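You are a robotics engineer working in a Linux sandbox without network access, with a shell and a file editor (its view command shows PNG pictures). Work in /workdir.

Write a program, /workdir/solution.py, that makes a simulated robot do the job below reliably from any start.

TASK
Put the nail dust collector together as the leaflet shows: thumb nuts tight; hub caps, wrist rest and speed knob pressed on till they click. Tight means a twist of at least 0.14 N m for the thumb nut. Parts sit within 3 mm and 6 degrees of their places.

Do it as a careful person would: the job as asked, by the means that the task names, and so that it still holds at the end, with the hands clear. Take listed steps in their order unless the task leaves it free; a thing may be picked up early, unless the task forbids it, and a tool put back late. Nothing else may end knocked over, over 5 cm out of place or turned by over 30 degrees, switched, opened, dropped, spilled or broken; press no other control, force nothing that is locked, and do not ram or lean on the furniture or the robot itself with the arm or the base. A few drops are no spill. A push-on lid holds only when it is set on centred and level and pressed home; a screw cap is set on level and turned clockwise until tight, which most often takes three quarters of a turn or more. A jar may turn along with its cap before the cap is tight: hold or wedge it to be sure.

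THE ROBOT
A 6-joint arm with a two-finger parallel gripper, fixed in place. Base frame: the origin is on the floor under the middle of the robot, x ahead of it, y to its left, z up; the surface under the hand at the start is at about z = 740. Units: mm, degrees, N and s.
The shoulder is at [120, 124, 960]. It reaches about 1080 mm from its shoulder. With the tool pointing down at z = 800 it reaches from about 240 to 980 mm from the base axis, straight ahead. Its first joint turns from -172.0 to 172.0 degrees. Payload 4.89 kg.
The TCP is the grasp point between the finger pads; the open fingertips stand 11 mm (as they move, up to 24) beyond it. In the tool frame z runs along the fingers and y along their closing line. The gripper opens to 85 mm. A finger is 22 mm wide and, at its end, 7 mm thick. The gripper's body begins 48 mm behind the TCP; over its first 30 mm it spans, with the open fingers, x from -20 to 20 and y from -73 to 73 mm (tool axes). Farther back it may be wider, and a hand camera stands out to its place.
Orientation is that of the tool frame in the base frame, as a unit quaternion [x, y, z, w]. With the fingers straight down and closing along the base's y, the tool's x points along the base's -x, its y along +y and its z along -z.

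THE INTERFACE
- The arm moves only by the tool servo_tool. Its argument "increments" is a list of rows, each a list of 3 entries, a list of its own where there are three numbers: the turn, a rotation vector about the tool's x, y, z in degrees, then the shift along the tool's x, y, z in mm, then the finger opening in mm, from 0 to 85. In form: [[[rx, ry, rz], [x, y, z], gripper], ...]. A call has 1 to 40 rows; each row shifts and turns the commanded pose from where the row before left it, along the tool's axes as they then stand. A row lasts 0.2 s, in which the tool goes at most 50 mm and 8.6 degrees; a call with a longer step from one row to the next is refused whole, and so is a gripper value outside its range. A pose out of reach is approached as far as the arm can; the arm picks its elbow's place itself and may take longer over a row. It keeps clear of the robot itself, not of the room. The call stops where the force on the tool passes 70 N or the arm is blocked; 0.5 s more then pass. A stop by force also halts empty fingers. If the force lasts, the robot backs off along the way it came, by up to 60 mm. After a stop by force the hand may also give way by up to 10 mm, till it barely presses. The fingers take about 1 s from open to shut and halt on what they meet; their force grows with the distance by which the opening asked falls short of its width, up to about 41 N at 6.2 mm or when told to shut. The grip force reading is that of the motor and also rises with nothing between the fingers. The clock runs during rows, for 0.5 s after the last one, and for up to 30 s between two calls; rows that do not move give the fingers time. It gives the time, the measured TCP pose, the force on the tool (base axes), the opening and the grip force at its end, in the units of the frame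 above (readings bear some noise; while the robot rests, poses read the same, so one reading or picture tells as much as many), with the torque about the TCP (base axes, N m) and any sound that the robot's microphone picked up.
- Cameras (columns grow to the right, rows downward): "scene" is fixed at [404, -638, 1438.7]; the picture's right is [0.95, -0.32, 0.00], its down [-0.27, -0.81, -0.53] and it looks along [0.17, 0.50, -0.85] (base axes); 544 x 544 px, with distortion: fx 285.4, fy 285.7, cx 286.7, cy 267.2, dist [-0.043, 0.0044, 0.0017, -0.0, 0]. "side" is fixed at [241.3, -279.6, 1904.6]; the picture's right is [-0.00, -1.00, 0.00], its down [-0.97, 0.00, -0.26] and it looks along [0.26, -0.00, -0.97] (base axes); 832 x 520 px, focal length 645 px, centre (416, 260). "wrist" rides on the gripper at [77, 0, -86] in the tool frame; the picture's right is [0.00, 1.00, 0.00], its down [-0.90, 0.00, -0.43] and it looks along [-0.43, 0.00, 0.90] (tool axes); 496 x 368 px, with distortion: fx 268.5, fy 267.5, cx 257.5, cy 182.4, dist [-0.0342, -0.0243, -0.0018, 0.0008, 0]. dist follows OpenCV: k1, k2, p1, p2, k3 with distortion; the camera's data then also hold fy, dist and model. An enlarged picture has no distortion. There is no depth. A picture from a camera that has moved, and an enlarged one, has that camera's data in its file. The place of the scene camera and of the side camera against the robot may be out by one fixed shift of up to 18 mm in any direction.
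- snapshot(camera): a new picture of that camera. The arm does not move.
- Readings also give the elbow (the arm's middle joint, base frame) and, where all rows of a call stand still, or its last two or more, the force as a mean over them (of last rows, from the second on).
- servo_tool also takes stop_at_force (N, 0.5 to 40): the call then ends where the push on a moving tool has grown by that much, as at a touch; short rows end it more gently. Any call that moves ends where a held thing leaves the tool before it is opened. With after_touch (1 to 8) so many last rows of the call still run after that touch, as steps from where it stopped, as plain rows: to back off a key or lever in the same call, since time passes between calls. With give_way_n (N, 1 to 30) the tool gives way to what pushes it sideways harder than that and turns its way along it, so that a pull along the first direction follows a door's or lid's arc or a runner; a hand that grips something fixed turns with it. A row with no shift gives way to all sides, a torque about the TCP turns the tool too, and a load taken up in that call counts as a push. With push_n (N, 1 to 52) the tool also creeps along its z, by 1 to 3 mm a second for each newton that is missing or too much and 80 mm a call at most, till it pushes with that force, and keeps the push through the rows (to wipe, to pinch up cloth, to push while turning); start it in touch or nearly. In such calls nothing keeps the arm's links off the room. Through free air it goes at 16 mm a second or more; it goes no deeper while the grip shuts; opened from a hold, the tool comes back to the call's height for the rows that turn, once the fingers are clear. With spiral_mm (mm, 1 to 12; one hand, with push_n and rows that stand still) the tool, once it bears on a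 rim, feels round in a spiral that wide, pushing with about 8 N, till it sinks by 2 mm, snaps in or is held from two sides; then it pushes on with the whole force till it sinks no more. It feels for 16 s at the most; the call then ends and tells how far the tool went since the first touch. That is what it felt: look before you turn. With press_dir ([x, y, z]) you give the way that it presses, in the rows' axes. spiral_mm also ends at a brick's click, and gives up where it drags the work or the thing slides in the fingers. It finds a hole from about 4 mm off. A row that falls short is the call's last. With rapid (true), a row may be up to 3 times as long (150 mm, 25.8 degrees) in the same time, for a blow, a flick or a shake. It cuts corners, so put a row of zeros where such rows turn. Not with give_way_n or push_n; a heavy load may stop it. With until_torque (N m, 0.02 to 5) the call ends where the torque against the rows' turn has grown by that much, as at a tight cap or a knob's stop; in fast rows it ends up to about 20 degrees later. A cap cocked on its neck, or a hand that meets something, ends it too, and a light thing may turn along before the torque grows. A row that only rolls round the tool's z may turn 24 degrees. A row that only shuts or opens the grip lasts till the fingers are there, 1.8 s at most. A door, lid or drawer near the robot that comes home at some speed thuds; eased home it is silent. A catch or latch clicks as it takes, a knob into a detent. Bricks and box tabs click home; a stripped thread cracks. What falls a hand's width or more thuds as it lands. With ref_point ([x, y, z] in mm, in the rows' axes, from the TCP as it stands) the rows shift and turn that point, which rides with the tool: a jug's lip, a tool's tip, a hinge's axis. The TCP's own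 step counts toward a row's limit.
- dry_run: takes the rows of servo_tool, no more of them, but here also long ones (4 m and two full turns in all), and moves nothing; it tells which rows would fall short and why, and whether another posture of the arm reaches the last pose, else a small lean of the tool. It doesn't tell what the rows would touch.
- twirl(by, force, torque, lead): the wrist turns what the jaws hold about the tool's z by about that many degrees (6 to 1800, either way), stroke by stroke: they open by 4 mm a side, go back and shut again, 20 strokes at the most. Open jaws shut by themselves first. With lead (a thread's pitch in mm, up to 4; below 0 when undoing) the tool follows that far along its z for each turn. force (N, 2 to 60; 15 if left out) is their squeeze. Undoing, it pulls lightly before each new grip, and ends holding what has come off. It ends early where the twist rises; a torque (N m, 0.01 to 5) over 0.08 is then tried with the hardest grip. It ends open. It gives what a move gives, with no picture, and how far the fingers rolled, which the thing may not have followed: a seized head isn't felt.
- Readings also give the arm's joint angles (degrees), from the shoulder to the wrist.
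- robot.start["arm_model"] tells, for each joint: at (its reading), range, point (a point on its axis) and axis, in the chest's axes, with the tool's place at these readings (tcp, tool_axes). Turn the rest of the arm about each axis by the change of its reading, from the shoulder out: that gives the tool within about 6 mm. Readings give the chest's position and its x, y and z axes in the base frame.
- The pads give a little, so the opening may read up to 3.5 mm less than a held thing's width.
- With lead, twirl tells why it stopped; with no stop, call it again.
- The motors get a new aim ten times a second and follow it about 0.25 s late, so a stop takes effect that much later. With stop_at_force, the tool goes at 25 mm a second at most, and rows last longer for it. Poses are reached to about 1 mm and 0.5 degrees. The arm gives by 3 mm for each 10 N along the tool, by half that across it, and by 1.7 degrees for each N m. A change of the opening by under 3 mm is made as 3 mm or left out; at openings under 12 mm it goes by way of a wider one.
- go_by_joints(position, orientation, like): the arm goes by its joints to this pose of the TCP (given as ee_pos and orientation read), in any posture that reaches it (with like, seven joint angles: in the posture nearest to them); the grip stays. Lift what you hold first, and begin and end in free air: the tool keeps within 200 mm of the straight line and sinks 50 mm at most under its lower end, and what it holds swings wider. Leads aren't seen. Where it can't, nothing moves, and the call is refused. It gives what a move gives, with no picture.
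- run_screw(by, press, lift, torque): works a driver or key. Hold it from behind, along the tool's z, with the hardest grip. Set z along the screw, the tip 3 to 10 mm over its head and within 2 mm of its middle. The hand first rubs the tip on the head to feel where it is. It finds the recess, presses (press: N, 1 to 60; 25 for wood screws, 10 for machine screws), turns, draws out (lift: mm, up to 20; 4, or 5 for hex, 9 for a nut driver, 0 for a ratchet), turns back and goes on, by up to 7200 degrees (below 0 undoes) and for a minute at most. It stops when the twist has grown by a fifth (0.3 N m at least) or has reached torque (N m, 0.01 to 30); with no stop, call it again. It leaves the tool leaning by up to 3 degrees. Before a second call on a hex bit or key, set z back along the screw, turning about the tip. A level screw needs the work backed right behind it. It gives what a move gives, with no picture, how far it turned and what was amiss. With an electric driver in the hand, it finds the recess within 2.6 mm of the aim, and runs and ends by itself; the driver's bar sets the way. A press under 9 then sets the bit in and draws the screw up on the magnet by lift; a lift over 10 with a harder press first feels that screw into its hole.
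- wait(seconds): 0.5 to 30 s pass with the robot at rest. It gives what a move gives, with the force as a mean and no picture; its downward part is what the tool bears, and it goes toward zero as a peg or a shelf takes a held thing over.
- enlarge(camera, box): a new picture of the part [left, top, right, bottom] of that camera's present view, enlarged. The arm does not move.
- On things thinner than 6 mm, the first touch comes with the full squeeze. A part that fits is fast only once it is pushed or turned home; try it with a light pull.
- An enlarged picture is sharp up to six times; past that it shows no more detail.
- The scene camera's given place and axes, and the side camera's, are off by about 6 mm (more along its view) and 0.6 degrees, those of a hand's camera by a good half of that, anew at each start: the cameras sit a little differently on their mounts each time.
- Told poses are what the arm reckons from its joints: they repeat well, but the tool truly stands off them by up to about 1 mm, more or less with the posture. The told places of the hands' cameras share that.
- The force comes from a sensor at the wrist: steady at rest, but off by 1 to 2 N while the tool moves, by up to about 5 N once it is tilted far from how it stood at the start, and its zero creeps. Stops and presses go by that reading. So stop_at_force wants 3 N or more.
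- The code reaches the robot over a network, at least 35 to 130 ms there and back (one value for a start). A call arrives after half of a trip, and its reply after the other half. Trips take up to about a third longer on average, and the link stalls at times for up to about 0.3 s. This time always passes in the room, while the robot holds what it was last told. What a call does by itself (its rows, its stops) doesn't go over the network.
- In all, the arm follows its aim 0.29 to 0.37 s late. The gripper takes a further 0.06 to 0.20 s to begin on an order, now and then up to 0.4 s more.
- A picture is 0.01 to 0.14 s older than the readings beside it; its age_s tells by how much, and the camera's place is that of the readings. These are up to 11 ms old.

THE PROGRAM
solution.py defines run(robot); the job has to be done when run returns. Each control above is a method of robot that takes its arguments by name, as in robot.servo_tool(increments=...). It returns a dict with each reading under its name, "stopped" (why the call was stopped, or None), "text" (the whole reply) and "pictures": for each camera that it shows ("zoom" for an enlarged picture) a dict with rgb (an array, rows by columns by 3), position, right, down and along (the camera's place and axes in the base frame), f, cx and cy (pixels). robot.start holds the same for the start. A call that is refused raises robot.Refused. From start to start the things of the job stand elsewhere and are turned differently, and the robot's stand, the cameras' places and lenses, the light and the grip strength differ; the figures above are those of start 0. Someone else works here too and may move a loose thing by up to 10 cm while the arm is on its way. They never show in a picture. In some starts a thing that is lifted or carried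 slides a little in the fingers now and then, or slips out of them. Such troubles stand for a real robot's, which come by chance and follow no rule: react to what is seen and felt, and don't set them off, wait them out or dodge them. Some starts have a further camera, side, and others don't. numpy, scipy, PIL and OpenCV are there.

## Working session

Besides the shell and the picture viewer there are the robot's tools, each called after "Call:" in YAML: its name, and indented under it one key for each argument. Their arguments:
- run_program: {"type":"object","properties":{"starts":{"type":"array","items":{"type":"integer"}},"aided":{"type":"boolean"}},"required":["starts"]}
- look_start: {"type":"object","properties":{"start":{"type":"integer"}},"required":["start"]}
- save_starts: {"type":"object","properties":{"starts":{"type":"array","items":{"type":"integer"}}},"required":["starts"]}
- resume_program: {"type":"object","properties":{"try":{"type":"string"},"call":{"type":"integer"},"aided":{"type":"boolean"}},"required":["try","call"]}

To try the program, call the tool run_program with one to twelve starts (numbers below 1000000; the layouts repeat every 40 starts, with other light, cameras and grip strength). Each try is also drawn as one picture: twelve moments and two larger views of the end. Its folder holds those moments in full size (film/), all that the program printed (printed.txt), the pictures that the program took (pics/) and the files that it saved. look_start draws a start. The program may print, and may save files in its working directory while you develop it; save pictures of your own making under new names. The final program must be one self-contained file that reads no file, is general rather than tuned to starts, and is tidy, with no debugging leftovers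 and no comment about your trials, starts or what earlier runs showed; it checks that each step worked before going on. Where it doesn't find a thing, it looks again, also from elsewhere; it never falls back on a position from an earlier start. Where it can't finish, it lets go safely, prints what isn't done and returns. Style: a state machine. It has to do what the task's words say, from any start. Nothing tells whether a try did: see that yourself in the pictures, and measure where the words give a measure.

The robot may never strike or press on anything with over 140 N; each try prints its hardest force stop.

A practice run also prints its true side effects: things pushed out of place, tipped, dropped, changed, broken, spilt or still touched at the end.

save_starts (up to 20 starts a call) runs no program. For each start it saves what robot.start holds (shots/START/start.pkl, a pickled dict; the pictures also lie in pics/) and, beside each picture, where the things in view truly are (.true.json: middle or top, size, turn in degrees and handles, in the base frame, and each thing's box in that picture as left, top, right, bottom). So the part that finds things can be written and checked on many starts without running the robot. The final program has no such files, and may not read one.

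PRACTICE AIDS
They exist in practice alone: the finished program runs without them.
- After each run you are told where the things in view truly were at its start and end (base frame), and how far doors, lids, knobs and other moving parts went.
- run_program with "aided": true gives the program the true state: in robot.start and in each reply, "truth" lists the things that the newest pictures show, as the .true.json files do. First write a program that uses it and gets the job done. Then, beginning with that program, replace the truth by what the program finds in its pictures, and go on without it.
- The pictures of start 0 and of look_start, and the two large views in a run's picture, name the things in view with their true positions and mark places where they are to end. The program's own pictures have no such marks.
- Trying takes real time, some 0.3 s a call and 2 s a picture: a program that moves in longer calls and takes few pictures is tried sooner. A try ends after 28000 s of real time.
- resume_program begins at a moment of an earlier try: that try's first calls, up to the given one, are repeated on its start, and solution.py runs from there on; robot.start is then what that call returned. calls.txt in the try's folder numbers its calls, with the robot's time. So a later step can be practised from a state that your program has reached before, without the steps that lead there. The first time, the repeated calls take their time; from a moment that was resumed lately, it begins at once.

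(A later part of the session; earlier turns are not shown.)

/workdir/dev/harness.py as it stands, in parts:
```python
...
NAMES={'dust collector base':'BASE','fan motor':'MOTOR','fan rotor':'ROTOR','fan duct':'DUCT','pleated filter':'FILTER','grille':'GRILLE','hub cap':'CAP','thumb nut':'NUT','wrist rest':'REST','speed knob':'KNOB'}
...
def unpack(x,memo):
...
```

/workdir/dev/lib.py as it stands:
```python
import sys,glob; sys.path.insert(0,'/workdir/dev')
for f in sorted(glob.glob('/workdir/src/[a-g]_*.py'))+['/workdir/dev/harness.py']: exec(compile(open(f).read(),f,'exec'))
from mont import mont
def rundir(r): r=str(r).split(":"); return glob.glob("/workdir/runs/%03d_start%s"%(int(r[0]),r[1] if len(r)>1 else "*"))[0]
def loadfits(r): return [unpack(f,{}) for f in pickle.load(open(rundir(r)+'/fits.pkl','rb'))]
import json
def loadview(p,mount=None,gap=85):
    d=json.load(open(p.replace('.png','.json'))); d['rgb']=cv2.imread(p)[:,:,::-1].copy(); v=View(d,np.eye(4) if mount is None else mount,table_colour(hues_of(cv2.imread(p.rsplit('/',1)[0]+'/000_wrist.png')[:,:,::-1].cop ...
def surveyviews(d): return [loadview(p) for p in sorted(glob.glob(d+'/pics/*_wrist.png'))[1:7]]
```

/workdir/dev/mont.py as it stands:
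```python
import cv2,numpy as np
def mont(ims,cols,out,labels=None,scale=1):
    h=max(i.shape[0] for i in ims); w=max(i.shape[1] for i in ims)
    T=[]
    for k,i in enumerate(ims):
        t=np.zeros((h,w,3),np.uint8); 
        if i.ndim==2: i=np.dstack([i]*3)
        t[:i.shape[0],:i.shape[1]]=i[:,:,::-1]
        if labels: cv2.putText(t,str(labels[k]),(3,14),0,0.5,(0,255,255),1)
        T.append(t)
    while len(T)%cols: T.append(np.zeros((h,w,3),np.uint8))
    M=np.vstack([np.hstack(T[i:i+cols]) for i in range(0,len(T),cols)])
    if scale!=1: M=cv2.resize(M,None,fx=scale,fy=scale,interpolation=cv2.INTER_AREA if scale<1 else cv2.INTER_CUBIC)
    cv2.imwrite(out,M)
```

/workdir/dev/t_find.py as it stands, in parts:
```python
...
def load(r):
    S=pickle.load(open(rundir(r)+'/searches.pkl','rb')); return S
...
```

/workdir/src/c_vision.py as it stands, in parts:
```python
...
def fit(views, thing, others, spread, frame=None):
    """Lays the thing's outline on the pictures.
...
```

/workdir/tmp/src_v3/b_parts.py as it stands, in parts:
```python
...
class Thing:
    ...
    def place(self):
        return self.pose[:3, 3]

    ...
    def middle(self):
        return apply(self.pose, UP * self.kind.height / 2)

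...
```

Call:
run_program:
  starts: [1,3,5,6,9,11,16,18]
  aided: true

```text
start 1: the program ran to its end; ended at 1752 s after 679 calls; force stops 0; side effects: dust filter is still touched; picture: runs/021_start1/film.png
truly, at the start (base frame, mm): dust collector base middle [647.0, -305.0, 794.0], turned -75.0 degrees; fan motor middle [402.0, -445.0, 766.0], turned -75.0 degrees; fan rotor middle [443.0, -575.0, 749.0], turned -55.0 degrees; fan motor middle [553.0, -505.0, 766.0], turned -36.0 degrees; fan rotor middle [504.0, -733.0, 749.0], turned -148.0 degrees; fan duct middle [701.0, -50.0, 781.0], turned 91.0 degrees; pleated filter middle [554.0, -5.0, 751.0], turned -85.0 degrees; grille middle [685.0, -619.0, 748.0], turned -87.0 degrees; hub cap middle [443.0, -238.0, 746.0], turned 103.0 degrees; hub cap middle [502.0, -360.0, 746.0], turned -63.0 degrees; thumb nut middle [785.0, -132.0, 746.0], turned -150.0 degrees; thumb nut middle [502.0, -310.0, 746.0], turned -25.0 degrees; thumb nut middle [595.0, -585.0, 746.0], turned -23.0 degrees; thumb nut middle [797.0, -568.0, 746.0], turned -101.0 degrees; wrist rest middle [415.0, -111.0, 767.0], turned 52.0 degrees; speed knob middle [434.0, -294.0, 748.0], turned 138.0 degrees
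truly, at the end (base frame, mm): dust collector base middle [647.0, -304.0, 794.0], turned -75.0 degrees; fan motor middle [402.0, -445.0, 766.0], turned -75.0 degrees; fan rotor middle [443.0, -575.0, 749.0], turned -55.0 degrees; fan motor middle [553.0, -505.0, 766.0], turned -36.0 degrees; fan rotor middle [504.0, -733.0, 749.0], turned -148.0 degrees; fan duct middle [675.0, -306.0, 793.0], turned 105.0 degrees; pleated filter middle [672.0, -296.0, 893.0], turned -75.0 degrees; grille middle [685.0, -619.0, 748.0], turned -87.0 degrees; hub cap middle [443.0, -238.0, 746.0], turned 103.0 degrees; hub cap middle [502.0, -360.0, 746.0], turned -63.0 degrees; thumb nut middle [785.0, -132.0, 746.0], turned -150.0 degrees; thumb nut middle [502.0, -310.0, 746.0], turned -25.0 degrees; thumb nut middle [595.0, -585.0, 746.0], turned -23.0 degrees; thumb nut middle [797.0, -568.0, 746.0], turned -101.0 degrees; wrist rest middle [415.0, -111.0, 767.0], turned 52.0 degrees; speed knob middle [434.0, -294.0, 748.0], turned 138.0 degrees
END #679 insert left 5 setbacks 20

start 3: the program ran to its end; ended at 1098 s after 414 calls; force stops 0; side effects: none; picture: runs/021_start3/film.png
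truly, at the start (base frame, mm): dust collector base middle [588.0, -385.0, 794.0], turned -94.0 degrees; fan motor middle [444.0, -298.0, 766.0], turned -143.0 degrees; fan rotor middle [537.0, -610.0, 749.0], turned -87.0 degrees; fan motor middle [448.0, -610.0, 766.0], turned 112.0 degrees; fan rotor middle [463.0, -750.0, 749.0], turned 56.0 degrees; fan duct middle [680.0, -110.0, 781.0], turned -91.0 degrees; pleated filter middle [544.0, -138.0, 751.0], turned -89.0 degrees; grille middle [679.0, -795.0, 748.0], turned -147.0 degrees; hub cap middle [456.0, -413.0, 746.0], turned 88.0 degrees; hub cap middle [737.0, -467.0, 746.0], turned -44.0 degrees; thumb nut middle [674.0, -560.0, 746.0], turned -28.0 degrees; thumb nut middle [786.0, -281.0, 746.0], turned 165.0 degrees; thumb nut middle [735.0, -358.0, 746.0], turned -50.0 degrees; thumb nut middle [731.0, -510.0, 746.0], turned -80.0 degrees; wrist rest middle [431.0, -89.0, 767.0], turned -68.0 degrees; speed knob middle [395.0, -399.0, 748.0], turned -10.0 degrees
truly, at the end (base frame, mm): dust collector base middle [588.0, -385.0, 794.0], turned -94.0 degrees; fan motor middle [444.0, -298.0, 766.0], turned -143.0 degrees; fan rotor middle [537.0, -610.0, 749.0], turned -87.0 degrees; fan motor middle [448.0, -610.0, 766.0], turned 112.0 degrees; fan rotor middle [463.0, -750.0, 749.0], turned 56.0 degrees; fan duct middle [615.0, -387.0, 793.0], turned -94.0 degrees; pleated filter middle [615.0, -387.0, 823.0], turned -94.0 degrees; grille middle [616.0, -388.0, 843.0], turned 86.0 degrees; hub cap middle [456.0, -413.0, 746.0], turned 88.0 degrees; hub cap middle [737.0, -467.0, 746.0], turned -44.0 degrees; thumb nut middle [591.0, -276.0, 849.0], turned 154.0 degrees; thumb nut middle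 [639.0, -498.0, 849.0], turned -117.0 degrees; thumb nut middle [735.0, -358.0, 746.0], turned -50.0 degrees; thumb nut middle [731.0, -510.0, 746.0], turned -80.0 degrees; wrist rest middle [431.0, -89.0, 767.0], turned -68.0 degrees; speed knob middle [521.0, -468.0, 782.0], turned -132.0 degrees
END #414 report left 0 setbacks 6

start 5: the program ran to its end; ended at 1045 s after 392 calls; force stops 0; side effects: none; picture: runs/021_start5/film.png
truly, at the start (base frame, mm): dust collector base middle [663.0, -378.0, 794.0], turned -83.0 degrees; fan motor middle [519.0, -276.0, 766.0], turned 163.0 degrees; fan rotor middle [598.0, -650.0, 749.0], turned 179.0 degrees; fan motor middle [489.0, -481.0, 766.0], turned -91.0 degrees; fan rotor middle [486.0, -618.0, 749.0], turned -170.0 degrees; fan duct middle [732.0, -72.0, 781.0], turned -95.0 degrees; pleated filter middle [595.0, -117.0, 751.0], turned -80.0 degrees; grille middle [744.0, -688.0, 748.0], turned 95.0 degrees; hub cap middle [448.0, -535.0, 746.0], turned -150.0 degrees; hub cap middle [446.0, -369.0, 746.0], turned -15.0 degrees; thumb nut middle [499.0, -344.0, 746.0], turned 176.0 degrees; thumb nut middle [855.0, -244.0, 746.0], turned 167.0 degrees; thumb nut middle [560.0, -579.0, 746.0], turned -57.0 degrees; thumb nut middle [816.0, -446.0, 746.0], turned -173.0 degrees; wrist rest middle [480.0, -109.0, 767.0], turned -98.0 degrees; speed knob middle [499.0, -775.0, 748.0], turned 68.0 degrees
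truly, at the end (base frame, mm): dust collector base middle [663.0, -378.0, 794.0], turned -83.0 degrees; fan motor middle [519.0, -276.0, 766.0], turned 163.0 degrees; fan rotor middle [598.0, -650.0, 749.0], turned 179.0 degrees; fan motor middle [489.0, -481.0, 766.0], turned -91.0 degrees; fan rotor middle [486.0, -618.0, 749.0], turned -170.0 degrees; fan duct middle [690.0, -375.0, 793.0], turned -83.0 degrees; pleated filter middle [690.0, -375.0, 823.0], turned -83.0 degrees; grille middle [689.0, -374.0, 843.0], turned -83.0 degrees; hub cap middle [448.0, -535.0, 746.0], turned -150.0 degrees; hub cap middle [446.0, -369.0, 746.0], turned -15.0 degrees; thumb nut middle [735.0, -479.0, 849.0], turned -26.0 degrees; thumb nut middle [645.0, -271.0, 847.0], turned 153.0 degrees; thumb nut middle [560.0, -579.0, 746.0], turned -57.0 degrees; thumb nut middle [816.0, -446.0, 746.0], turned -173.0 degrees; wrist rest middle [480.0, -109.0, 767.0], turned -98.0 degrees; speed knob middle [613.0, -473.0, 782.0], turned 104.0 degrees
END #392 report left 0 setbacks 6

start 6: the program ran to its end; ended at 424 s after 132 calls; force stops 0; side effects: dust shell is still touched; picture: runs/021_start6/film.png
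truly, at the start (base frame, mm): dust collector base middle [696.0, -386.0, 794.0], turned -93.0 degrees; fan motor middle [498.0, -495.0, 766.0], turned 138.0 degrees; fan rotor middle [662.0, -565.0, 749.0], turned -90.0 degrees; fan motor middle [557.0, -350.0, 766.0], turned -60.0 degrees; fan rotor middle [593.0, -750.0, 749.0], turned 139.0 degrees; fan duct middle [833.0, -40.0, 781.0], turned -107.0 degrees; pleated filter middle [673.0, -95.0, 751.0], turned 75.0 degrees; grille middle [791.0, -698.0, 748.0], turned -92.0 degrees; hub cap middle [539.0, -261.0, 746.0], turned -94.0 degrees; hub cap middle [836.0, -454.0, 746.0], turned 129.0 degrees; thumb nut middle [828.0, -358.0, 746.0], turned -42.0 degrees; thumb nut middle [501.0, -386.0, 746.0], turned 114.0 degrees; thumb nut middle [840.0, -181.0, 746.0], turned 140.0 degrees; thumb nut middle [524.0, -590.0, 746.0], turned -112.0 degrees; wrist rest middle [536.0, -75.0, 767.0], turned 94.0 degrees; speed knob middle [579.0, -579.0, 748.0], turned 70.0 degrees
truly, at the end (base frame, mm): dust collector base middle [696.0, -386.0, 794.0], turned -93.0 degrees; fan motor middle [498.0, -495.0, 766.0], turned 138.0 degrees; fan rotor middle [662.0, -565.0, 749.0], turned -90.0 degrees; fan motor middle [557.0, -350.0, 766.0], turned -60.0 degrees; fan rotor middle [593.0, -750.0, 749.0], turned 139.0 degrees; fan duct middle [280.0, -99.0, 1488.0], turned -89.0 degrees; pleated filter middle [673.0, -95.0, 751.0], turned 75.0 degrees; grille middle [791.0, -698.0, 748.0], turned -92.0 degrees; hub cap middle [539.0, -261.0, 746.0], turned -94.0 degrees; hub cap middle [836.0, -454.0, 746.0], turned 129.0 degrees; thumb nut middle [835.0, -359.0, 746.0], turned -45.0 degrees; thumb nut middle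 [501.0, -386.0, 746.0], turned 114.0 degrees; thumb nut middle [840.0, -181.0, 746.0], turned 140.0 degrees; thumb nut middle [524.0, -590.0, 746.0], turned -112.0 degrees; wrist rest middle [536.0, -75.0, 767.0], turned 94.0 degrees; speed knob middle [579.0, -579.0, 748.0], turned 70.0 degrees
END #132 recover left 6 setbacks 25

start 9: the program ran to its end; ended at 801 s after 264 calls; force stops 0; side effects: none; picture: runs/021_start9/film.png
truly, at the start (base frame, mm): dust collector base middle [682.0, -284.0, 794.0], turned -88.0 degrees; fan motor middle [562.0, -10.0, 766.0], turned 164.0 degrees; fan rotor middle [659.0, -506.0, 749.0], turned -62.0 degrees; fan motor middle [871.0, -302.0, 766.0], turned 14.0 degrees; fan rotor middle [654.0, -682.0, 749.0], turned -26.0 degrees; fan duct middle [851.0, 64.0, 781.0], turned 160.0 degrees; pleated filter middle [664.0, 22.0, 751.0], turned -90.0 degrees; grille middle [872.0, -633.0, 748.0], turned 55.0 degrees; hub cap middle [556.0, -122.0, 746.0], turned 43.0 degrees; hub cap middle [483.0, -290.0, 746.0], turned -155.0 degrees; thumb nut middle [862.0, -437.0, 746.0], turned -151.0 degrees; thumb nut middle [756.0, -111.0, 746.0], turned 81.0 degrees; thumb nut middle [813.0, -115.0, 746.0], turned 82.0 degrees; thumb nut middle [871.0, -236.0, 746.0], turned -143.0 degrees; wrist rest middle [492.0, -91.0, 767.0], turned -88.0 degrees; speed knob middle [526.0, -296.0, 748.0], turned -95.0 degrees
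truly, at the end (base frame, mm): dust collector base middle [682.0, -284.0, 794.0], turned -88.0 degrees; fan motor middle [562.0, -10.0, 766.0], turned 164.0 degrees; fan rotor middle [659.0, -506.0, 749.0], turned -62.0 degrees; fan motor middle [871.0, -302.0, 766.0], turned 14.0 degrees; fan rotor middle [654.0, -682.0, 749.0], turned -26.0 degrees; fan duct middle [708.0, -248.0, 797.0], turned 92.0 degrees; pleated filter middle [664.0, 22.0, 751.0], turned -90.0 degrees; grille middle [872.0, -633.0, 748.0], turned 55.0 degrees; hub cap middle [556.0, -122.0, 746.0], turned 43.0 degrees; hub cap middle [483.0, -290.0, 746.0], turned -155.0 degrees; thumb nut middle [862.0, -437.0, 746.0], turned -151.0 degrees; thumb nut middle [756.0, -111.0, 746.0], turned 81.0 degrees; thumb nut middle [813.0, -115.0, 746.0], turned 82.0 degrees; thumb nut middle [871.0, -236.0, 746.0], turned -143.0 degrees; wrist rest middle [492.0, -91.0, 767.0], turned -88.0 degrees; speed knob middle [624.0, -374.0, 782.0], turned -96.0 degrees
END #264 report left 0 setbacks 6

start 11: the program ran to its end; ended at 1159 s after 458 calls; force stops 0; side effects: none; picture: runs/021_start11/film.png
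truly, at the start (base frame, mm): dust collector base middle [614.0, -301.0, 794.0], turned -94.0 degrees; fan motor middle [465.0, -545.0, 766.0], turned -81.0 degrees; fan rotor middle [559.0, -509.0, 749.0], turned -87.0 degrees; fan motor middle [674.0, -474.0, 766.0], turned -162.0 degrees; fan rotor middle [485.0, -704.0, 749.0], turned 28.0 degrees; fan duct middle [733.0, -23.0, 781.0], turned -66.0 degrees; pleated filter middle [581.0, -19.0, 751.0], turned -91.0 degrees; grille middle [820.0, -675.0, 748.0], turned -161.0 degrees; hub cap middle [668.0, -537.0, 746.0], turned 155.0 degrees; hub cap middle [463.0, -606.0, 746.0], turned 16.0 degrees; thumb nut middle [459.0, -192.0, 746.0], turned -40.0 degrees; thumb nut middle [791.0, -358.0, 746.0], turned 23.0 degrees; thumb nut middle [799.0, -429.0, 746.0], turned 121.0 degrees; thumb nut middle [646.0, -590.0, 746.0], turned 74.0 degrees; wrist rest middle [410.0, -35.0, 767.0], turned -77.0 degrees; speed knob middle [389.0, -307.0, 748.0], turned 18.0 degrees
truly, at the end (base frame, mm): dust collector base middle [614.0, -301.0, 794.0], turned -94.0 degrees; fan motor middle [465.0, -545.0, 766.0], turned -81.0 degrees; fan rotor middle [559.0, -509.0, 749.0], turned -87.0 degrees; fan motor middle [674.0, -474.0, 766.0], turned -162.0 degrees; fan rotor middle [485.0, -704.0, 749.0], turned 28.0 degrees; fan duct middle [641.0, -303.0, 793.0], turned -94.0 degrees; pleated filter middle [641.0, -302.0, 823.0], turned -94.0 degrees; grille middle [642.0, -302.0, 843.0], turned 86.0 degrees; hub cap middle [668.0, -537.0, 746.0], turned 155.0 degrees; hub cap middle [463.0, -606.0, 746.0], turned 16.0 degrees; thumb nut middle [665.0, -414.0, 849.0], turned 124.0 degrees; thumb nut middle [791.0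, -358.0, 746.0], turned 23.0 degrees; thumb nut middle [799.0, -429.0, 746.0], turned 121.0 degrees; thumb nut middle [616.0, -192.0, 849.0], turned -100.0 degrees; wrist rest middle [410.0, -35.0, 767.0], turned -77.0 degrees; speed knob middle [547.0, -385.0, 782.0], turned 2.0 degrees
END #458 report left 0 setbacks 7

start 16: the program ran to its end; ended at 324 s after 110 calls; force stops 0; side effects: dust shell is still touched; picture: runs/021_start16/film.png
truly, at the start (base frame, mm): dust collector base middle [740.0, -392.0, 794.0], turned -95.0 degrees; fan motor middle [518.0, -364.0, 766.0], turned 147.0 degrees; fan rotor middle [536.0, -611.0, 749.0], turned -85.0 degrees; fan motor middle [576.0, -200.0, 766.0], turned -124.0 degrees; fan rotor middle [582.0, -755.0, 749.0], turned 165.0 degrees; fan duct middle [782.0, -85.0, 781.0], turned -90.0 degrees; pleated filter middle [641.0, -39.0, 751.0], turned 111.0 degrees; grille middle [745.0, -726.0, 748.0], turned 82.0 degrees; hub cap middle [805.0, -214.0, 746.0], turned 69.0 degrees; hub cap middle [570.0, -284.0, 746.0], turned 134.0 degrees; thumb nut middle [870.0, -193.0, 746.0], turned 5.0 degrees; thumb nut middle [867.0, -442.0, 746.0], turned 17.0 degrees; thumb nut middle [604.0, -552.0, 746.0], turned -4.0 degrees; thumb nut middle [599.0, -409.0, 746.0], turned -135.0 degrees; wrist rest middle [500.0, -36.0, 767.0], turned -113.0 degrees; speed knob middle [523.0, -518.0, 748.0], turned 15.0 degrees
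truly, at the end (base frame, mm): dust collector base middle [740.0, -392.0, 794.0], turned -95.0 degrees; fan motor middle [518.0, -364.0, 766.0], turned 147.0 degrees; fan rotor middle [536.0, -611.0, 749.0], turned -85.0 degrees; fan motor middle [576.0, -200.0, 766.0], turned -124.0 degrees; fan rotor middle [582.0, -755.0, 749.0], turned 165.0 degrees; fan duct middle [407.0, -176.0, 1497.0], turned -99.0 degrees; pleated filter middle [641.0, -39.0, 751.0], turned 111.0 degrees; grille middle [745.0, -726.0, 748.0], turned 82.0 degrees; hub cap middle [805.0, -214.0, 746.0], turned 69.0 degrees; hub cap middle [570.0, -284.0, 746.0], turned 134.0 degrees; thumb nut middle [870.0, -193.0, 746.0], turned 5.0 degrees; thumb nut middle [867.0, -442.0, 746.0], turned 17.0 degrees; thumb nut middle [604.0, -552.0, 746.0], turned -4.0 degrees; thumb nut middle [599.0, -409.0, 746.0], turned -135.0 degrees; wrist rest middle [500.0, -36.0, 767.0], turned -113.0 degrees; speed knob middle [523.0, -518.0, 748.0], turned 15.0 degrees
END #110 recover left 6 setbacks 25

start 18: the program ran to its end; ended at 1341 s after 513 calls; force stops 0; side effects: none; picture: runs/021_start18/film.png
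truly, at the start (base frame, mm): dust collector base middle [668.0, -363.0, 794.0], turned -89.0 degrees; fan motor middle [759.0, -132.0, 766.0], turned 109.0 degrees; fan rotor middle [821.0, -502.0, 749.0], turned 99.0 degrees; fan motor middle [494.0, -310.0, 766.0], turned -119.0 degrees; fan rotor middle [548.0, -645.0, 749.0], turned 40.0 degrees; fan duct middle [784.0, 12.0, 781.0], turned 13.0 degrees; pleated filter middle [602.0, -66.0, 751.0], turned -91.0 degrees; grille middle [813.0, -678.0, 748.0], turned -21.0 degrees; hub cap middle [468.0, -440.0, 746.0], turned -110.0 degrees; hub cap middle [523.0, -238.0, 746.0], turned 30.0 degrees; thumb nut middle [850.0, -244.0, 746.0], turned 149.0 degrees; thumb nut middle [804.0, -340.0, 746.0], turned 52.0 degrees; thumb nut middle [840.0, -148.0, 746.0], turned -57.0 degrees; thumb nut middle [790.0, -289.0, 746.0], turned 122.0 degrees; wrist rest middle [476.0, -75.0, 767.0], turned -60.0 degrees; speed knob middle [512.0, -419.0, 748.0], turned 20.0 degrees
truly, at the end (base frame, mm): dust collector base middle [668.0, -363.0, 794.0], turned -89.0 degrees; fan motor middle [759.0, -132.0, 766.0], turned 109.0 degrees; fan rotor middle [821.0, -502.0, 749.0], turned 99.0 degrees; fan motor middle [494.0, -310.0, 766.0], turned -119.0 degrees; fan rotor middle [548.0, -645.0, 749.0], turned 40.0 degrees; fan duct middle [695.0, -362.0, 793.0], turned -89.0 degrees; pleated filter middle [695.0, -362.0, 823.0], turned -88.0 degrees; grille middle [695.0, -362.0, 843.0], turned 91.0 degrees; hub cap middle [468.0, -440.0, 746.0], turned -110.0 degrees; hub cap middle [529.0, -243.0, 746.0], turned 39.0 degrees; thumb nut middle [660.0, -254.0, 849.0], turned -60.0 degrees; thumb nut middle [804.0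, -340.0, 746.0], turned 52.0 degrees; thumb nut middle [730.0, -471.0, 849.0], turned 77.0 degrees; thumb nut middle [794.0, -285.0, 746.0], turned 117.0 degrees; wrist rest middle [476.0, -75.0, 767.0], turned -60.0 degrees; speed knob middle [609.0, -453.0, 782.0], turned -168.0 degrees
END #513 report left 0 setbacks 6
```

```bash
cd /workdir; python dev/short.py 21:1 | cut -c1-330 | head -24; echo; python dev/short.py 21:6 | cut -c1-300| head -12; echo;  python dev/short.py 21:16 | cut -c1-300| head -9; echo; python dev/short.py 21:9 | cut -c1-300| head -14
```

```text
 |survey |calibrate f0B q.26 mv[-1.9 -3.6 -0 0 -0 0.6] ERR[0.3 2.5 0 y-0.2 t0] mv[-2.9 -1 0 -0 0 0] |inventory st15/15
  !! PLAN [(6, 'late'), (7, 'late'), (8, 'carry'), (9, 'late'), (10, 'late'), (13, 'base')]
#26 fan duct t=50 |locate |pick |carry
  !! CHAOS late fan duct < h thud>
  !! carry: dropped |recover |search
#50 filter t=131 |locate |pick
  !! pick: the fingers didn't close on the filter (gap 0) |recover |search st5/5
  !! settle0 filter n=6 at [552. -67. 751.] -> tilt 0 z 0 true tilt 0 err [-0.1 0.9 0. ] 0:0.74/0.69 179:0.75/0.64 79:0.30/0.24 53s
#83 filter t=203 |locate |pick f6 q.59 mv[-0.9 3.6 -0 0 0 0.2] ERR[3.2 1.6 -0 y0.6 t0] |carry
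  !! CHAOS late filter
  !! carry: dropped |recover |search st4/5
  !! settle1 filter n=6 at [ 671. -297. 843.] -> tilt 23 z 56 true tilt 23 err [0.6 1. 0.1] 22:0.60/0.78 157:0.58/0.70 94:0.27/0.35 39s
#119 filter t=300 |locate |pick g(0 6 24 -3.9 23) |set_down lean 0 |search st5/5
  !! settle2 filter n=6 at [655. -61. 751.] -> tilt 0 z 0 true tilt 0 err [0.7 0.6 0. ] 0:0.74/0.60 179:0.79/0.53 113:0.32/0.32 37s
#154 filter t=402 |locate |pick |carry |align |insert <TOUCH h21.0> <push10 spiral  h10.3> <push4  h10.3> f13 q.38 ERR[-1.1 0.4 -0.9 y-0.8 t8] f14 q.44 mv[0 -0.2 4.8 -0.5 0.3 -0.2] ERR[-0.2 0.3 3.5 y-0.5 t8] f15 q.42 mv[0.6 -1.5 7.8 -1.2 -0.3 -0.6] ERR[0.9 1 6.6 y-1.0 t8]
  !! insert: the filter has moved in the fingers |recover |set_down lean 0 <TOUCH h-73.7>
#176 filter t=480 |locate |pick |carry |align |insert <TOUCH h12.4> <push10 spiral  h10.7> <push4  h11.5> f22 q.41 ERR[-0.2 -0.4 -0.8 y2.7 t8] f23 q.35 mv[0.4 -0.5 6.1 0.6 -0.2 -0.4] ERR[0.2 0.3 5 y1.5 t8] f24 q.40 mv[-0 -1.1 6 1.9 -0.6 0.6] ERR[1.3 0 4.9 y2.5 t8] |align f25 q.58 ERR[-0.1 1 0.3 y0.3 t2] mv[0.1 0.8 -2.4 0.7 0 -0.
  !! insert: the filter doesn't go in |recover |set_down lean 0 <TOUCH h-73.9>
#208 filter t=557 |locate |pick |carry |align f34 q.60 |insert <TOUCH h14.3> <push10 spiral  h10.5> <push4  h10.6> f38 q.25 ERR[-0.3 0.1 -0.1 y0.5 t8] f39 q.41 mv[-0 0.7 3.5 -0.2 -0.1 0.4] ERR[-0.8 -0.1 2.6 y0.2 t8] f40 q.44 mv[-0.4 3.5 -2.1 8.7 -0.2 2.3] ERR[-1.8 -0.6 -3.1 y2.0 t8] |align f41 q.45 ERR[-0.6 1.2 3 y0.1 t3] mv[0.5
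  !! insert: the filter doesn't go in |recover |set_down lean 0
#240 filter t=639 |locate |pick |carry |align f50 q.47 ERR[0.8 0.8 3.4 y0.2 t0] mv[0.9 0.5 -5.8 -0.1 -0.2 -0.1] mv[0.9 0.5 -5.8 -0.1 -0.2 -0.1] |insert <TOUCH h10.4> <push10 spiral  h10.7> <push4  h10.8> f54 q.41 ERR[0.5 -0.6 0.7 y2.0 t8] f55 q.44 ERR[0.8 -0.7 1 y2.2 t8] f56 q.50 mv[-0.1 4.2 -1.9 9.5 0.2 1.6] ERR[-1.8 -1 -2.8 y2
  !! insert: the filter doesn't go in |recover |set_down lean 0 <TOUCH h-72.5>
#272 filter t=730 |locate |pick |carry |align |insert <TOUCH h15.4> <push10 spiral  h10.1> <push4  h10.2> f70 q.30 ERR[-0.1 0.9 -0.2 y1.0 t7] f71 q.49 mv[0.2 -0.2 4.7 -0.3 -0 -0.2] ERR[0.2 1 4.5 y0.6 t7] f72 q.44 mv[-0.3 -0.6 6.1 0.2 0.6 0.2] ERR[0.9 0.7 5.8 y1.1 t7] |align f73 q.57 ERR[1 1.3 3.2 y0.6 t3] f74 q.58 ERR[1 1.3 3.2 
  !! insert: the filter doesn't go in |recover |set_down lean 0 <TOUCH h-70.9>

 |survey |calibrate f0B q.44 mv[-0.6 3.2 -0 0 -0 0.2] mv[7.6 2.6 0 0 -0 0] |inventory st15/15
  !! PLAN [(6, 'late'), (7, 'carry'), (8, 'carry'), (9, 'carry'), (10, 'carry'), (13, 'base')]
#26 fan duct t=53 |locate |pick |carry
  !! CHAOS late fan duct < h thud>
  !! carry: dropped |recover |search st5/6
  !! settle0 fan duct n=5 at [ 786. -303. 808.] -> None true tilt 11 err [ 5.1 0.1 16. ] 20:0.30/0.70 175:0.30/0.74 62:0.07/0.52 16s
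  !! settle1 fan duct n=5 at [ 764. -316. 887.] -> None true tilt 11 err [-17.2 -12.7 95.3] 3:0.40/0.76 92:0.33/0.49 177:0.27/0.71 37s st4/6
  !! settle2 fan duct n=5 at [ 785. -305. 807.] -> tilt 11 z 0 true tilt 11 err [0.6 0.2 1. ] 11:0.92/0.82 65:0.47/0.67 175:0.34/0.74 35s
  !! settle3 thumb nut n=6 at [ 840. -181. 748.] -> tilt 0 z -0 true tilt 0 err [-0.2 0.5 0.5] 1:0.86/0.89 178:0.72/0.89 79:0.50/0.90 29s
#102 fan duct t=330 |locate |pick g(0 4 22 -2.8 11) |set_down lean 0
  !! set_down: there is no room to set the fan duct down |recover |set_down lean 0
  !! set_down: there is no room to set the fan duct down |recover |set_down lean 0

 |survey |calibrate f0B q.47 mv[-3.8 -4.3 0 -0 -0 0.1] ERR[-0.5 3 0 y0.4 t0] mv[-3.8 4.8 0 0 -0 0.2] |inventory st15/15
  !! PLAN [(6, 'carry'), (7, 'carry'), (8, 'late'), (9, 'carry'), (10, 'carry'), (13, 'base')]
#24 fan duct t=49 |locate |pick |carry
  !! CHAOS carry fan duct
  !! carry: dropped |recover |search st5/6
  !! settle0 fan duct n=5 at [ 772. -346. 817.] -> None true tilt 3 err [ 0.8 0.5 20. ] 12:0.38/0.72 159:0.24/0.71 77:0.09/0.42 39s st5/6
  !! settle1 fan duct n=5 at [ 767. -348. 833.] -> tilt 13 z 7 true tilt 3 err [-4.6 -3.4 14.8] 12:0.43/0.72 164:0.28/0.70 63:0.08/0.43 38s
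#80 fan duct t=240 |locate |pick g(0 4 22 -4.0 13) |set_down lean 0
  !! set_down: there is no room to set the fan duct down |recover |set_down lean 0

 |survey |calibrate f0B q.45 mv[0.5 2.3 0 0 0 0.1] mv[0.2 -3.9 0 0 -0 -0.2] |inventory st15/15
  !! PLAN [(6, 'late'), (7, 'late'), (8, 'carry'), (9, 'carry'), (10, 'late'), (13, 'base')]
#26 fan duct t=53 |locate |pick |carry
  !! CHAOS late fan duct
  !! carry: dropped |recover |search st5/6
  !! settle0 fan duct n=6 at [ 706. -252. 814.] -> tilt 84 z -2 true tilt 4 err [ 6.8 -7.4 13.9] 84:0.56/0.64 101:0.37/0.65 162:0.28/0.73 63s
#62 fan duct t=171 |locate
  !! locate: the fan duct can't be reached |recover |search st5/6
  !! settle1 fan duct n=6 at [ 704. -254. 832.] -> tilt 84 z -1 true tilt 4 err [ 6. -8.3 19.3] 84:0.54/0.62 104:0.34/0.64 159:0.24/0.68 40s
#89 fan duct t=255 |locate
  !! locate: the fan duct can't be reached |recover |search st5/6
  !! settle2 fan duct n=6 at [ 702. -255. 832.] -> None true tilt 4 err [-4.3 -1. 31.8] 163:0.27/0.68 99:0.17/0.44 75:0.24/0.53 27s st5/6
  !! settle3 fan duct n=6 at [ 699. -258. 837.] -> None true tilt 4 err [-7. -3.6 36.7] 161:0.28/0.69 20:0.25/0.68 94:0.20/0.46 32s st5/6
  !! settle4 fan duct n=6 at [ 703. -254. 818.] -> None true tilt 4 err [-3.2 -0. 18.2] 80:0.34/0.51 19:0.27/0.66 74:0.13/0.42 17s
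```

```bash
cd /workdir && for s in 3 5 11 18; do python dev/short.py 21:$s | sed -e 's/ mv\[[^]]*\]//g' -e 's/ [0-9]*:[0-9.]*\/[0-9.]*//g' -e 's/ n=6 at \[[^]]*\]//' -e 's/|locate |pick |carry |align |insert/OK/' | grep -v -e CHAOS -e PLAN | tr -d '\n' | sed -e 's/#/\n#/g' -e 's/  !! / !/g' -e 's/carry: dropped |recover |search/DROP/g'| cut -c1-420; echo; done
```

```text
 |survey |calibrate f0B q.34 |inventory st15/15
#26 fan duct t=55 |locate |pick |carry !DROP st5/6 !settle0 fan duct -> tilt 0 z 12 true tilt 0 err [ 0.1 -0.5 0.9] 64s
#62 fan duct t=171 |locate |pick |carry |align f6 q.64 |insert <TOUCH h-0.7> |release height -0.7 |check
#80 filter t=226 |locate |pick f13 q.62 ERR[2.9 -0.5 -0 y-0.7 t0] |carry !DROP
#104 grille t=276 |locate |pick g(30 12 30 0.0 30) |set_down lean 30 <TOUCH h-95.2>
#117 grille t=312 |locate |pick |carry !DROP st3/4 !settle1 grille n=5 at [ 621. -392. 849.] -> tilt 0 z 108 true tilt 0 err [ 0.4 -0.4 0. ] 32s
#151 grille t=389 |locate f18 q.61 |pick |carry |align f20 q.41 f21 q.53 ERR[0.6 -1.2 8.6 y-0.6 t0] |insert <TOUCH h0.2> |release height 0.2 |check
#169 thumb nut t=428 |locate |pick |carry !DROP st3/3 !settle2 thumb nut n=5 at [ 683. -430. 747.] -> tilt 14 z -1 true tilt 0 err [-1.9 -0.1 0.6] 18s
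#201 thumb nut t=502 |locate !locate: the thumb nut can't be reached |recover |search st3/3 !settle3 thumb nut n=5 at [ 683. -430. 747.] -> tilt 176 z 3 true tilt 0 err [-0.3 -0.3 4. ] 14s
#224 thumb nut t=583 |locate |pick g(150 20 38 0.1 32) |set_down lean 150 <TOUCH h-87.7> |search st3/3 !settle4 thumb nut -> tilt 90 z 1 true tilt 90 err [-0.6 -0.3 0.4] 11s
#260 thumb nut t=696 |locate |pick g(45 20 38 -2.8 45) |set_down lean 45 <TOUCH h-89.9> |search st3/3 !settle5 thumb nut -> tilt 0 z -0 true tilt 0 err [-0.4 -0.6 0.5] 16s
#295 thumb nut t=788 |locate |pick ERR[-0.1 0.2 -0.5 y0.0 t1] |carry |align ERR[-1.1 0.1 -0.9 y0.0 t1] |insert <TOUCH h4.1> |screw height 4.1 tw200 |release |check
#313 thumb nut t=853 |locate |pick |carry !DROP st1/2 !settle6 thumb nut -> tilt 0 z 98 true tilt 0 err [-0.4 -0.2 0.4] 12s
#349 thumb nut t=935 OK <TOUCH h7.5> <push10 spiral it sank and bears again, or is held from two sides h3.0> <push4  h3.0> |screw height 3.0 tw200 |release |check ERR[0.4 -0.7 -2.3 y0.0 t0]
#369 speed knob t=1012 |locate |pick |carry
#405 t=1081 |revisit |press_home <TOUCH h> <push30  h snap> <push4  h>
#413 t=1096 |finish |report !The dust collector is put together.

 |survey |calibrate f0B q.29 f1 q.47 |inventory st15/15
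#26 fan duct t=54 |locate |pick |carry !DROP st5/6 !settle0 fan duct n=5 at [ 743. -253. 812.] -> tilt 12 z 1 true tilt 11 err [ 0. -0.8 1.2] 50s
#58 fan duct t=164 |locate |pick g(0 4 22 -6.0 12) |set_down lean 0 <TOUCH h-10.8> |search st6/6 !settle1 fan duct -> tilt 0 z 0 true tilt 0 err [ 1.1 -1.5 0.5] 48s
#94 fan duct t=275 OK <TOUCH h2.5> <push10 spiral it sank and bears again, or is held from two sides h2.8> <push4  h2.8> |release height 0.3 |check
#115 filter t=343 |locate |pick |carry !DROP st4/5 !settle2 filter n=5 at [ 691. -371. 823.] -> tilt 7 z 73 true tilt 7 err [ 0.5 -1.6 1.2] 30s
#149 filter t=425 |locate |pick g(0 6 24 -4.8 7) |set_down lean 0 <TOUCH h-70.7> |search st5/5 !settle3 filter -> tilt 0 z 0 true tilt 0 err [ 0.8 -1.5 0. ] 32s
#184 filter t=526 |locate |pick |carry <the held thing left the tool h70.6 thud> !carry: the filter slipped out of the fingers |recover |search st5/5 !settle4 filter -> tilt 0 z 0 true tilt 0 err [ 1.1 -1. 0. ] 34s
#220 filter t=622 OK <TOUCH h-0.5> |release height -0.5 |check
#238 grille t=674 |locate |pick g(22 12 30 0.0 22) |set_down lean 22 <TOUCH h-94.8>
#251 grille t=712 |locate |pick |carry !DROP
#275 thumb nut t=760 |locate |pick |carry !DROP st3/3 !settle5 thumb nut -> tilt 0 z -0 true tilt 0 err [ 0.3 -1.6 0.5] 10s
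#311 thumb nut t=842 OK <TOUCH h4.0> |screw height 4.0 tw200 |release |check
#329 thumb nut t=906 |locate |pick ERR[1.4 -0.4 -0.5 y0.0 t1] |carry !DROP
#353 speed knob t=953 |locate |pick |carry
#391 t=1042 |finish |report !The dust collector is put together.

 |survey |calibrate f0B q.34 ERR[2.2 0.3 0 y-0.0 t0] |inventory st15/15
#26 fan duct t=50 |locate |pick |carry !DROP
#50 filter t=133 |locate |pick f5 q.60 ERR[3.5 0.1 -0 y0.5 t0] |carry !DROP st4/5 !settle0 filter -> tilt 166 z 62 true tilt 15 err [ -2.3 -0.3 -11.1] 71s
#86 filter t=218 |locate !locate: the filter can't be reached |recover |search st4/5 !settle1 filter -> tilt 13 z 74 true tilt 15 err [ 0.6 -0.5 1.1] 45s
#113 filter t=307 |locate |pick g(0 6 24 -6.0 13) |set_down lean 0 <TOUCH h-69.9> |search st5/5 !settle2 filter -> tilt 0 z 0 true tilt 0 err [ 1.1 -0.8 0. ] 34s
#148 filter t=408 |locate |pick f7 q.57 |carry |align |insert |release height -1.7 |check
#166 grille t=458 |locate |pick g(30 12 30 0.0 30) |set_down lean 30 <TOUCH h-94.9>
#179 grille t=491 |locate |pick |carry !DROP st4/4 !settle3 grille -> tilt 7 z -1 true tilt 7 err [ 1.2 -0.5 0.3] 15s
#215 grille t=567 |locate |pick g(0 48 66 -4.7 7) |set_down lean 0 <TOUCH h-95.2> |search st4/4 !settle4 grille -> tilt 0 z 0 true tilt 0 err [0. 0.2 0. ] 19s
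#250 grille t=664 |locate |pick !pick: the fingers didn't close on the grille (gap 2) |recover |search st4/4 !settle5 grille -> tilt 0 z 0 true tilt 0 err [ 0.7 -0. 0. ] 13s
#283 grille t=745 OK <TOUCH h-0.6> |release height -0.6 |check
#301 thumb nut t=788 |locate |pick |carry !DROP st2/3 !settle6 thumb nut -> tilt 0 z 98 true tilt 0 err [ 0.8 -0.4 0.2] 16s
#337 thumb nut t=870 |locate |pick f28 q.60 ERR[0.5 -0.7 0.2 y0.0 t1] |carry |align ERR[-0.7 -0.2 -1.3 y0.0 t1] |insert <TOUCH h7.1> <push10 spiral it sank and bears again, or is held from two sides h2.5> <push4  h2.4> |screw height 2.4 tw200 |release |check
#357 thumb nut t=940 |locate |pick |carry !DROP st1/2 !settle7 thumb nut -> tilt 0 z 98 true tilt 0 err [ 0.4 -0.6 0.6] 15s
#393 thumb nut t=1019 OK <TOUCH h3.1> |screw height 3.1 tw200 |release |check ERR[-0.5 -1.1 -2.5 y0.0 t0]
#411 speed knob t=1070 |locate |pick |carry
#449 t=1142 |revisit |press_home <TOUCH h> <push30  h snap> <push4  h>
#457 t=1157 |finish |report !The dust collector is put together.

 |survey |calibrate f0B q.28 ERR[2.3 1.1 0 y0.3 t0] |inventory st15/15
#26 fan duct t=51 |locate |pick |carry !DROP st5/6 !settle0 fan duct n=5 at [ 716. -271. 819.] -> tilt 10 z 3 true tilt 10 err [0.2 0.6 0.1] 52s
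#58 fan duct t=163 |locate |pick g(15 4 22 -1.9 9) |set_down lean 15 <TOUCH h-6.6> |search st6/6 !settle1 fan duct n=5 at [781. -19. 782.] -> tilt 0 z 0 true tilt 0 err [0.3 0.7 0.5] 37s
#90 fan duct t=268 OK <TOUCH h2.0> <push10 spiral it sank and bears again, or is held from two sides h-0.4> <push4  h-0.5> |release height -0.5 |check
#110 filter t=330 |locate |pick !pick: the fingers didn't close on the filter (gap 0) |recover |search st5/5 !settle2 filter -> tilt 0 z 0 true tilt 0 err [0.5 0.5 0. ] 34s
#143 filter t=404 |locate |pick f14 q.56 |carry !DROP st4/5 !settle3 filter n=5 at [ 694. -363. 840.] -> tilt 24 z 57 true tilt 24 err [0.4 0.4 0.2] 32s
#177 filter t=502 |locate |pick g(0 6 24 -4.2 24) |set_down lean 0 <TOUCH h-72.5> |search st5/5 !settle4 filter -> tilt 0 z 0 true tilt 0 err [1.1 0.8 0. ] 31s
#212 filter t=606 |locate |pick f16 q.58 ERR[4.6 0.3 0 y0.5 t0] |carry |align f17 q.52 ERR[4.1 0.2 -0.3 y-0.1 t0] f18 q.52 ERR[4.1 0.3 -0.3 y-0.1 t0] |insert <TOUCH h-1.4> |release height -1.4 |check
#230 grille t=655 |locate |pick g(30 48 66 0.0 30) |set_down lean 30 <TOUCH h-94.7>
#243 grille t=688 |locate |pick |carry !DROP st4/4 !settle5 grille -> tilt 21 z -1 true tilt 21 err [ 0.6 1.5 -0.5] 23s
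#279 grille t=763 |locate |pick g(0 12 30 -3.0 21) |set_down lean 0 <TOUCH h-95.4> |search st4/4 !settle6 grille -> tilt 0 z 0 true tilt 0 err [1.7 1.1 0. ] 21s
#314 grille t=865 |locate f27 q.59 ERR[2.6 0.8 -0 y0.3 t0] |pick |carry |align |insert <TOUCH h-0.8> |release height -0.8 |check
#332 thumb nut t=909 |locate |pick |carry !DROP st2/3 !settle7 thumb nut -> tilt 0 z 97 true tilt 0 err [ 0.3 0.3 -0.2] 15s
#368 thumb nut t=978 OK <TOUCH h3.4> |screw height 3.4 tw200 |release |check
#386 thumb nut t=1031 |locate |pick |carry !DROP st1/2 !settle8 thumb nut -> tilt 177 z 97 true tilt 180 err [1. 0.8 0.2] 6s
#422 thumb nut t=1106 |locate |pick g(135 20 38 2.5 42) |set_down lean 135 |search st2/2 !settle9 thumb nut -> tilt 0 z -0 true tilt 0 err [0.7 0.8 0.5] 8s
#458 thumb nut t=1206 OK <TOUCH h3.7> |screw height 3.7 tw200 |release |check
#476 speed knob t=1265 |locate |pick |carry
#512 t=1338 |finish |report !The dust collector is put together.
```

```bash
cd /workdir && cat dev/refit.py dev/evalfit.py; grep -n "fit1[678] " runs/021_start18/log.txt | cut -c1-200; python dev/refit.py 21:18/16 21:18/17 21:11/5
```

```text
"""refit.py RUN:START/IDX ... : refits and shows"""
exec(open('/workdir/dev/lib.py').read())
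ims=[];L=[];C={}
for a in sys.argv[1:]:
    r,i=a.split('/')
    if r not in C: C[r]=pickle.load(open(rundir(r)+'/fits.pkl','rb'))
    f=unpack(C[r][int(i)],{}); t,q=fit(f['views'],f['thing'],f['others'],f['spread'],f['frame'])
    c=[x for x in f['truth'] if NAMES.get(x['name']) and globals()[NAMES[x['name']]].name==t.kind.name]; mid=apply(t.pose,(0,0,t.kind.height/2))
    e=min((mid-x['centre'] for x in c),key=norm).round(1) if c else ''
    for v in f['views'][:2]: ims.append(overlay(v,t,f['others'])); L.append('%s %s q=%.2f %s'%(a,f['state'],q,e))
mont(ims,4 if len(ims)!=6 else 3,'/workdir/tmp/a.png',labels=L,scale=1)
"""evalfit.py STATE[,STATE] KIND[,KIND]|all RUNS : refits logged fits from perturbed starts"""
exec(open('/workdir/dev/lib.py').read())
import collections,multiprocessing
if len(sys.argv)>4: exec(open(sys.argv[4]).read())
states=sys.argv[1].split(','); kinds=sys.argv[2].split(',')
def work(d):
    out=[]; rng=np.random.default_rng(1); seen=set()
    for i,f in enumerate(pickle.load(open(d+'/fits.pkl','rb'))):
        name=f['thing'][3]['kind'][1]
        if f['state'] not in states or not(kinds==['all'] or name.split()[-1] in kinds) or (f['call'],name) in seen: continue
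        seen.add((f['call'],name)); f=unpack(f,{}); k=f['thing'].kind
        c=[x for x in f['truth'] if NAMES.get(x['name']) and globals()[NAMES[x['name']]] is k]
        if not c: continue
        x=min(c,key=lambda x:norm(f['thing'].place[:2]-x['centre'][:2]))
        if norm(f['thing'].place[:2]-x['centre'][:2])>9 or x['tilt']>1: continue
        sp=np.array(f['spread'],float)
        for rep in range(2):
            fr=f['frame'] if f['frame'] is not None else f['thing'].pose
            dp=fr@nudge(rng.uniform(-.5,.5,6)*sp*[1,1,0,0,0,.5]*rep)@inv(fr)
            t,q=fit(f['views'],Thing(k,dp@f['thing'].pose),f['others'],sp,dp@fr)
            out.append((f['state'],name,norm(apply(t.pose,(0,0,k.height/2))[:2]-x['centre'][:2]),q,d[-11:].replace('_start',':'),i))
    return out
ds=[d for r in sys.argv[3].split(',') for d in sorted(glob.glob('/workdir/runs/%03d_*'%int(r))) if glob.glob(d+'/fits.pkl')]
R=collections.defaultdict(list)
for o in multiprocessing.Pool(2).map(work,ds,1):
    for r in o: R[r[:2]].append(r[2:])
for k in sorted(R):
    e=np.array([r[0] for r in R[k]]); q=np.array([r[1] for r in R[k]])
    print(k,len(e),'med %.2f'%np.median(e),'bad',(e>2.7).sum(),'q med %.2f min %.2f'%(np.median(q),q.min()),sorted({'%s/%d:%.0f'%(r[2][1:].lstrip('0'),r[3],r[0]) for r in R[k] if r[0]>2.7})[:6])
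98:   fit16 filter (643.6 -99.7 740.0 yaw -88.5 tilt 0.0) q=0.58 moved [ 0.2  3.9 -0.  -0.  -0.  -0.1] err [4.6 0.3 0. ] yaw 0.5 truetilt 0 0.27s
101:   fit17 filter (694.1 -360.7 881.7 yaw -89.1 tilt 0.2) q=0.52 moved [-0.3 -1.  -0.9 -0.1  0.  -0.1] err [ 4.1  0.2 -0.3] yaw -0.1 truetilt 0 0.27s
102:   fit18 filter (694.1 -360.7 881.7 yaw -89.1 tilt 0.2) q=0.52 moved [-0.3 -1.  -0.9 -0.2  0.  -0.1] err [ 4.1  0.3 -0.3] yaw -0.1 truetilt 0 0.15s
```

View /workdir/tmp/a.png

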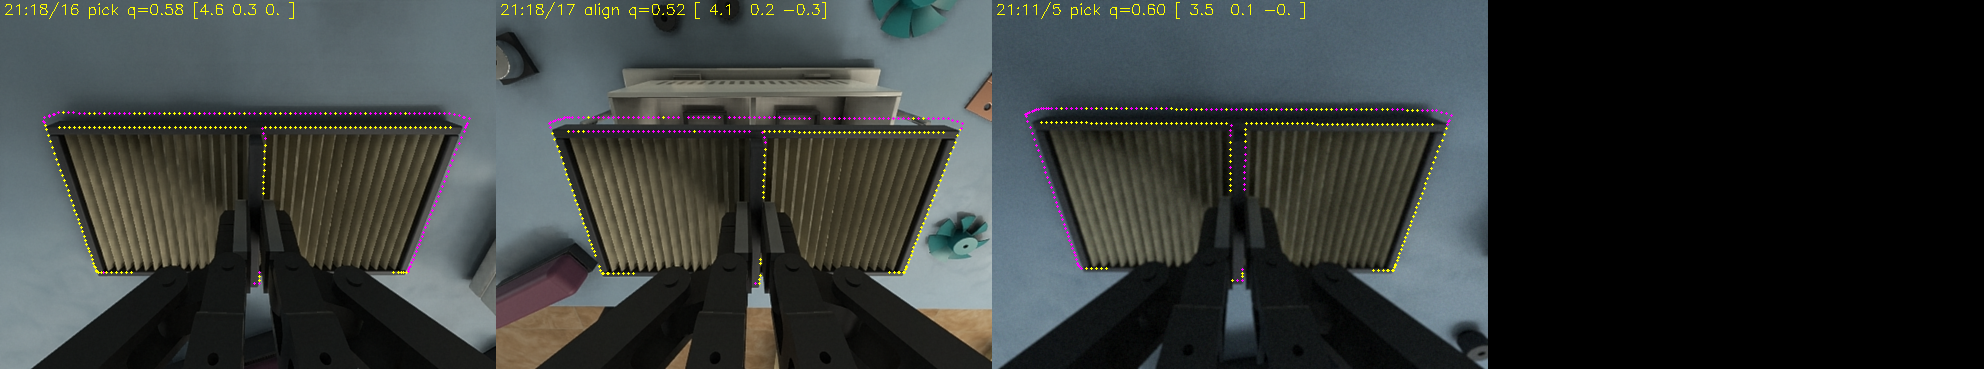

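```bash
cd /workdir && cat > tmp/t2.py <<'E'
exec(open('/workdir/dev/lib.py').read())
import multiprocessing,collections
def work(d):
    out=[]
    for i,f in enumerate(pickle.load(open(d+'/fits.pkl','rb'))):
        if f['state']!='pick': continue
        f=unpack(f,{}); k=f['thing'].kind
        c=[x for x in f['truth'] if NAMES.get(x['name']) and globals()[NAMES[x['name']]] is k]
        if not c: continue
        x=min(c,key=lambda x:norm(f['thing'].place[:2]-x['centre'][:2])); r=[norm(f['thing'].middle[:2]-x['centre'][:2])]
        for sp in ((1,1,0,0,0,1.5 if k.period else 0),(4,1,0,0,0,6 if k.period else 0)):
            t,q=fit(f['views'],f['thing'],f['others'],sp,f['frame']); r+=[norm(t.middle[:2]-x['centre'][:2]),q]
        out.append((k.name,r,d[-11:]+'/%d'%i))
    return out
R=collections.defaultdict(list)
for o in multiprocessing.Pool(2).map(work,[d for r in (17,21) for d in glob.glob('/workdir/runs/%03d_*'%r)],1):
    for k,r,n in o: R[k].append((r,n))
for k,v in R.items():
    a=np.array([x[0] for x in v]); sel=np.where(a[:,4]>a[:,2]+.1,a[:,3],a[:,1])
    print(k,len(a),'max err before %.1f narrow %.1f wide %.1f sel %.1f'%(*a[:,[0,1,3]].max(0),sel.max()),'q narrow med %.2f min %.2f'%(np.median(a[:,2]),a[:,2].min()),[(x[1],np.round(x[0],2).tolist()) for x in v if max(x[0][1],x[0][3])>2.6][:5])
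E
python tmp/t2.py
```

```text
thumb nut 67 max err before 1.9 narrow 2.6 wide 2.6 sel 2.6 q narrow med 0.77 min 0.60 []
speed knob 18 max err before 2.8 narrow 3.6 wide 5.5 sel 3.6 q narrow med 0.88 min 0.54 [('017_start48/5', [2.79, 3.57, 0.54, 5.48, 0.57])]
fan motor 25 max err before 1.9 narrow 2.9 wide 2.9 sel 2.9 q narrow med 0.92 min 0.80 [('017_start51/11', [1.92, 2.87, 0.87, 2.87, 0.87])]
fan rotor 26 max err before 1.5 narrow 2.1 wide 2.1 sel 2.1 q narrow med 0.65 min 0.49 []
hub cap 25 max err before 2.2 narrow 2.6 wide 2.6 sel 2.6 q narrow med 0.90 min 0.77 [('017_start51/41', [2.19, 2.61, 0.97, 2.61, 0.97])]
fan duct 23 max err before 1.1 narrow 1.9 wide 1.9 sel 1.9 q narrow med 0.90 min 0.72 []
filter 39 max err before 4.8 narrow 4.7 wide 4.7 sel 4.7 q narrow med 0.72 min 0.39 [('017_start50/59', [4.78, 4.72, 0.69, 4.72, 0.69]), ('017_start49/55', [3.6, 3.39, 0.72, 3.39, 0.72]), ('017_start43/58', [2.97, 3.13, 0.73, 3.12, 0.74]), ('017_start51/55', [3.08, 3.62, 0.64, 1.81, 0.72]), ('017_start44/55', [3.97, 3.82, 0.77, 0.56, 0.9])]
grille 33 max err before 3.5 narrow 3.7 wide 3.7 sel 3.7 q narrow med 0.82 min 0.52 [('017_start51/63', [3.5, 3.68, 0.82, 3.69, 0.82])]
wrist rest 13 max err before 2.5 narrow 2.4 wide 2.4 sel 2.4 q narrow med 0.97 min 0.95 []
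```

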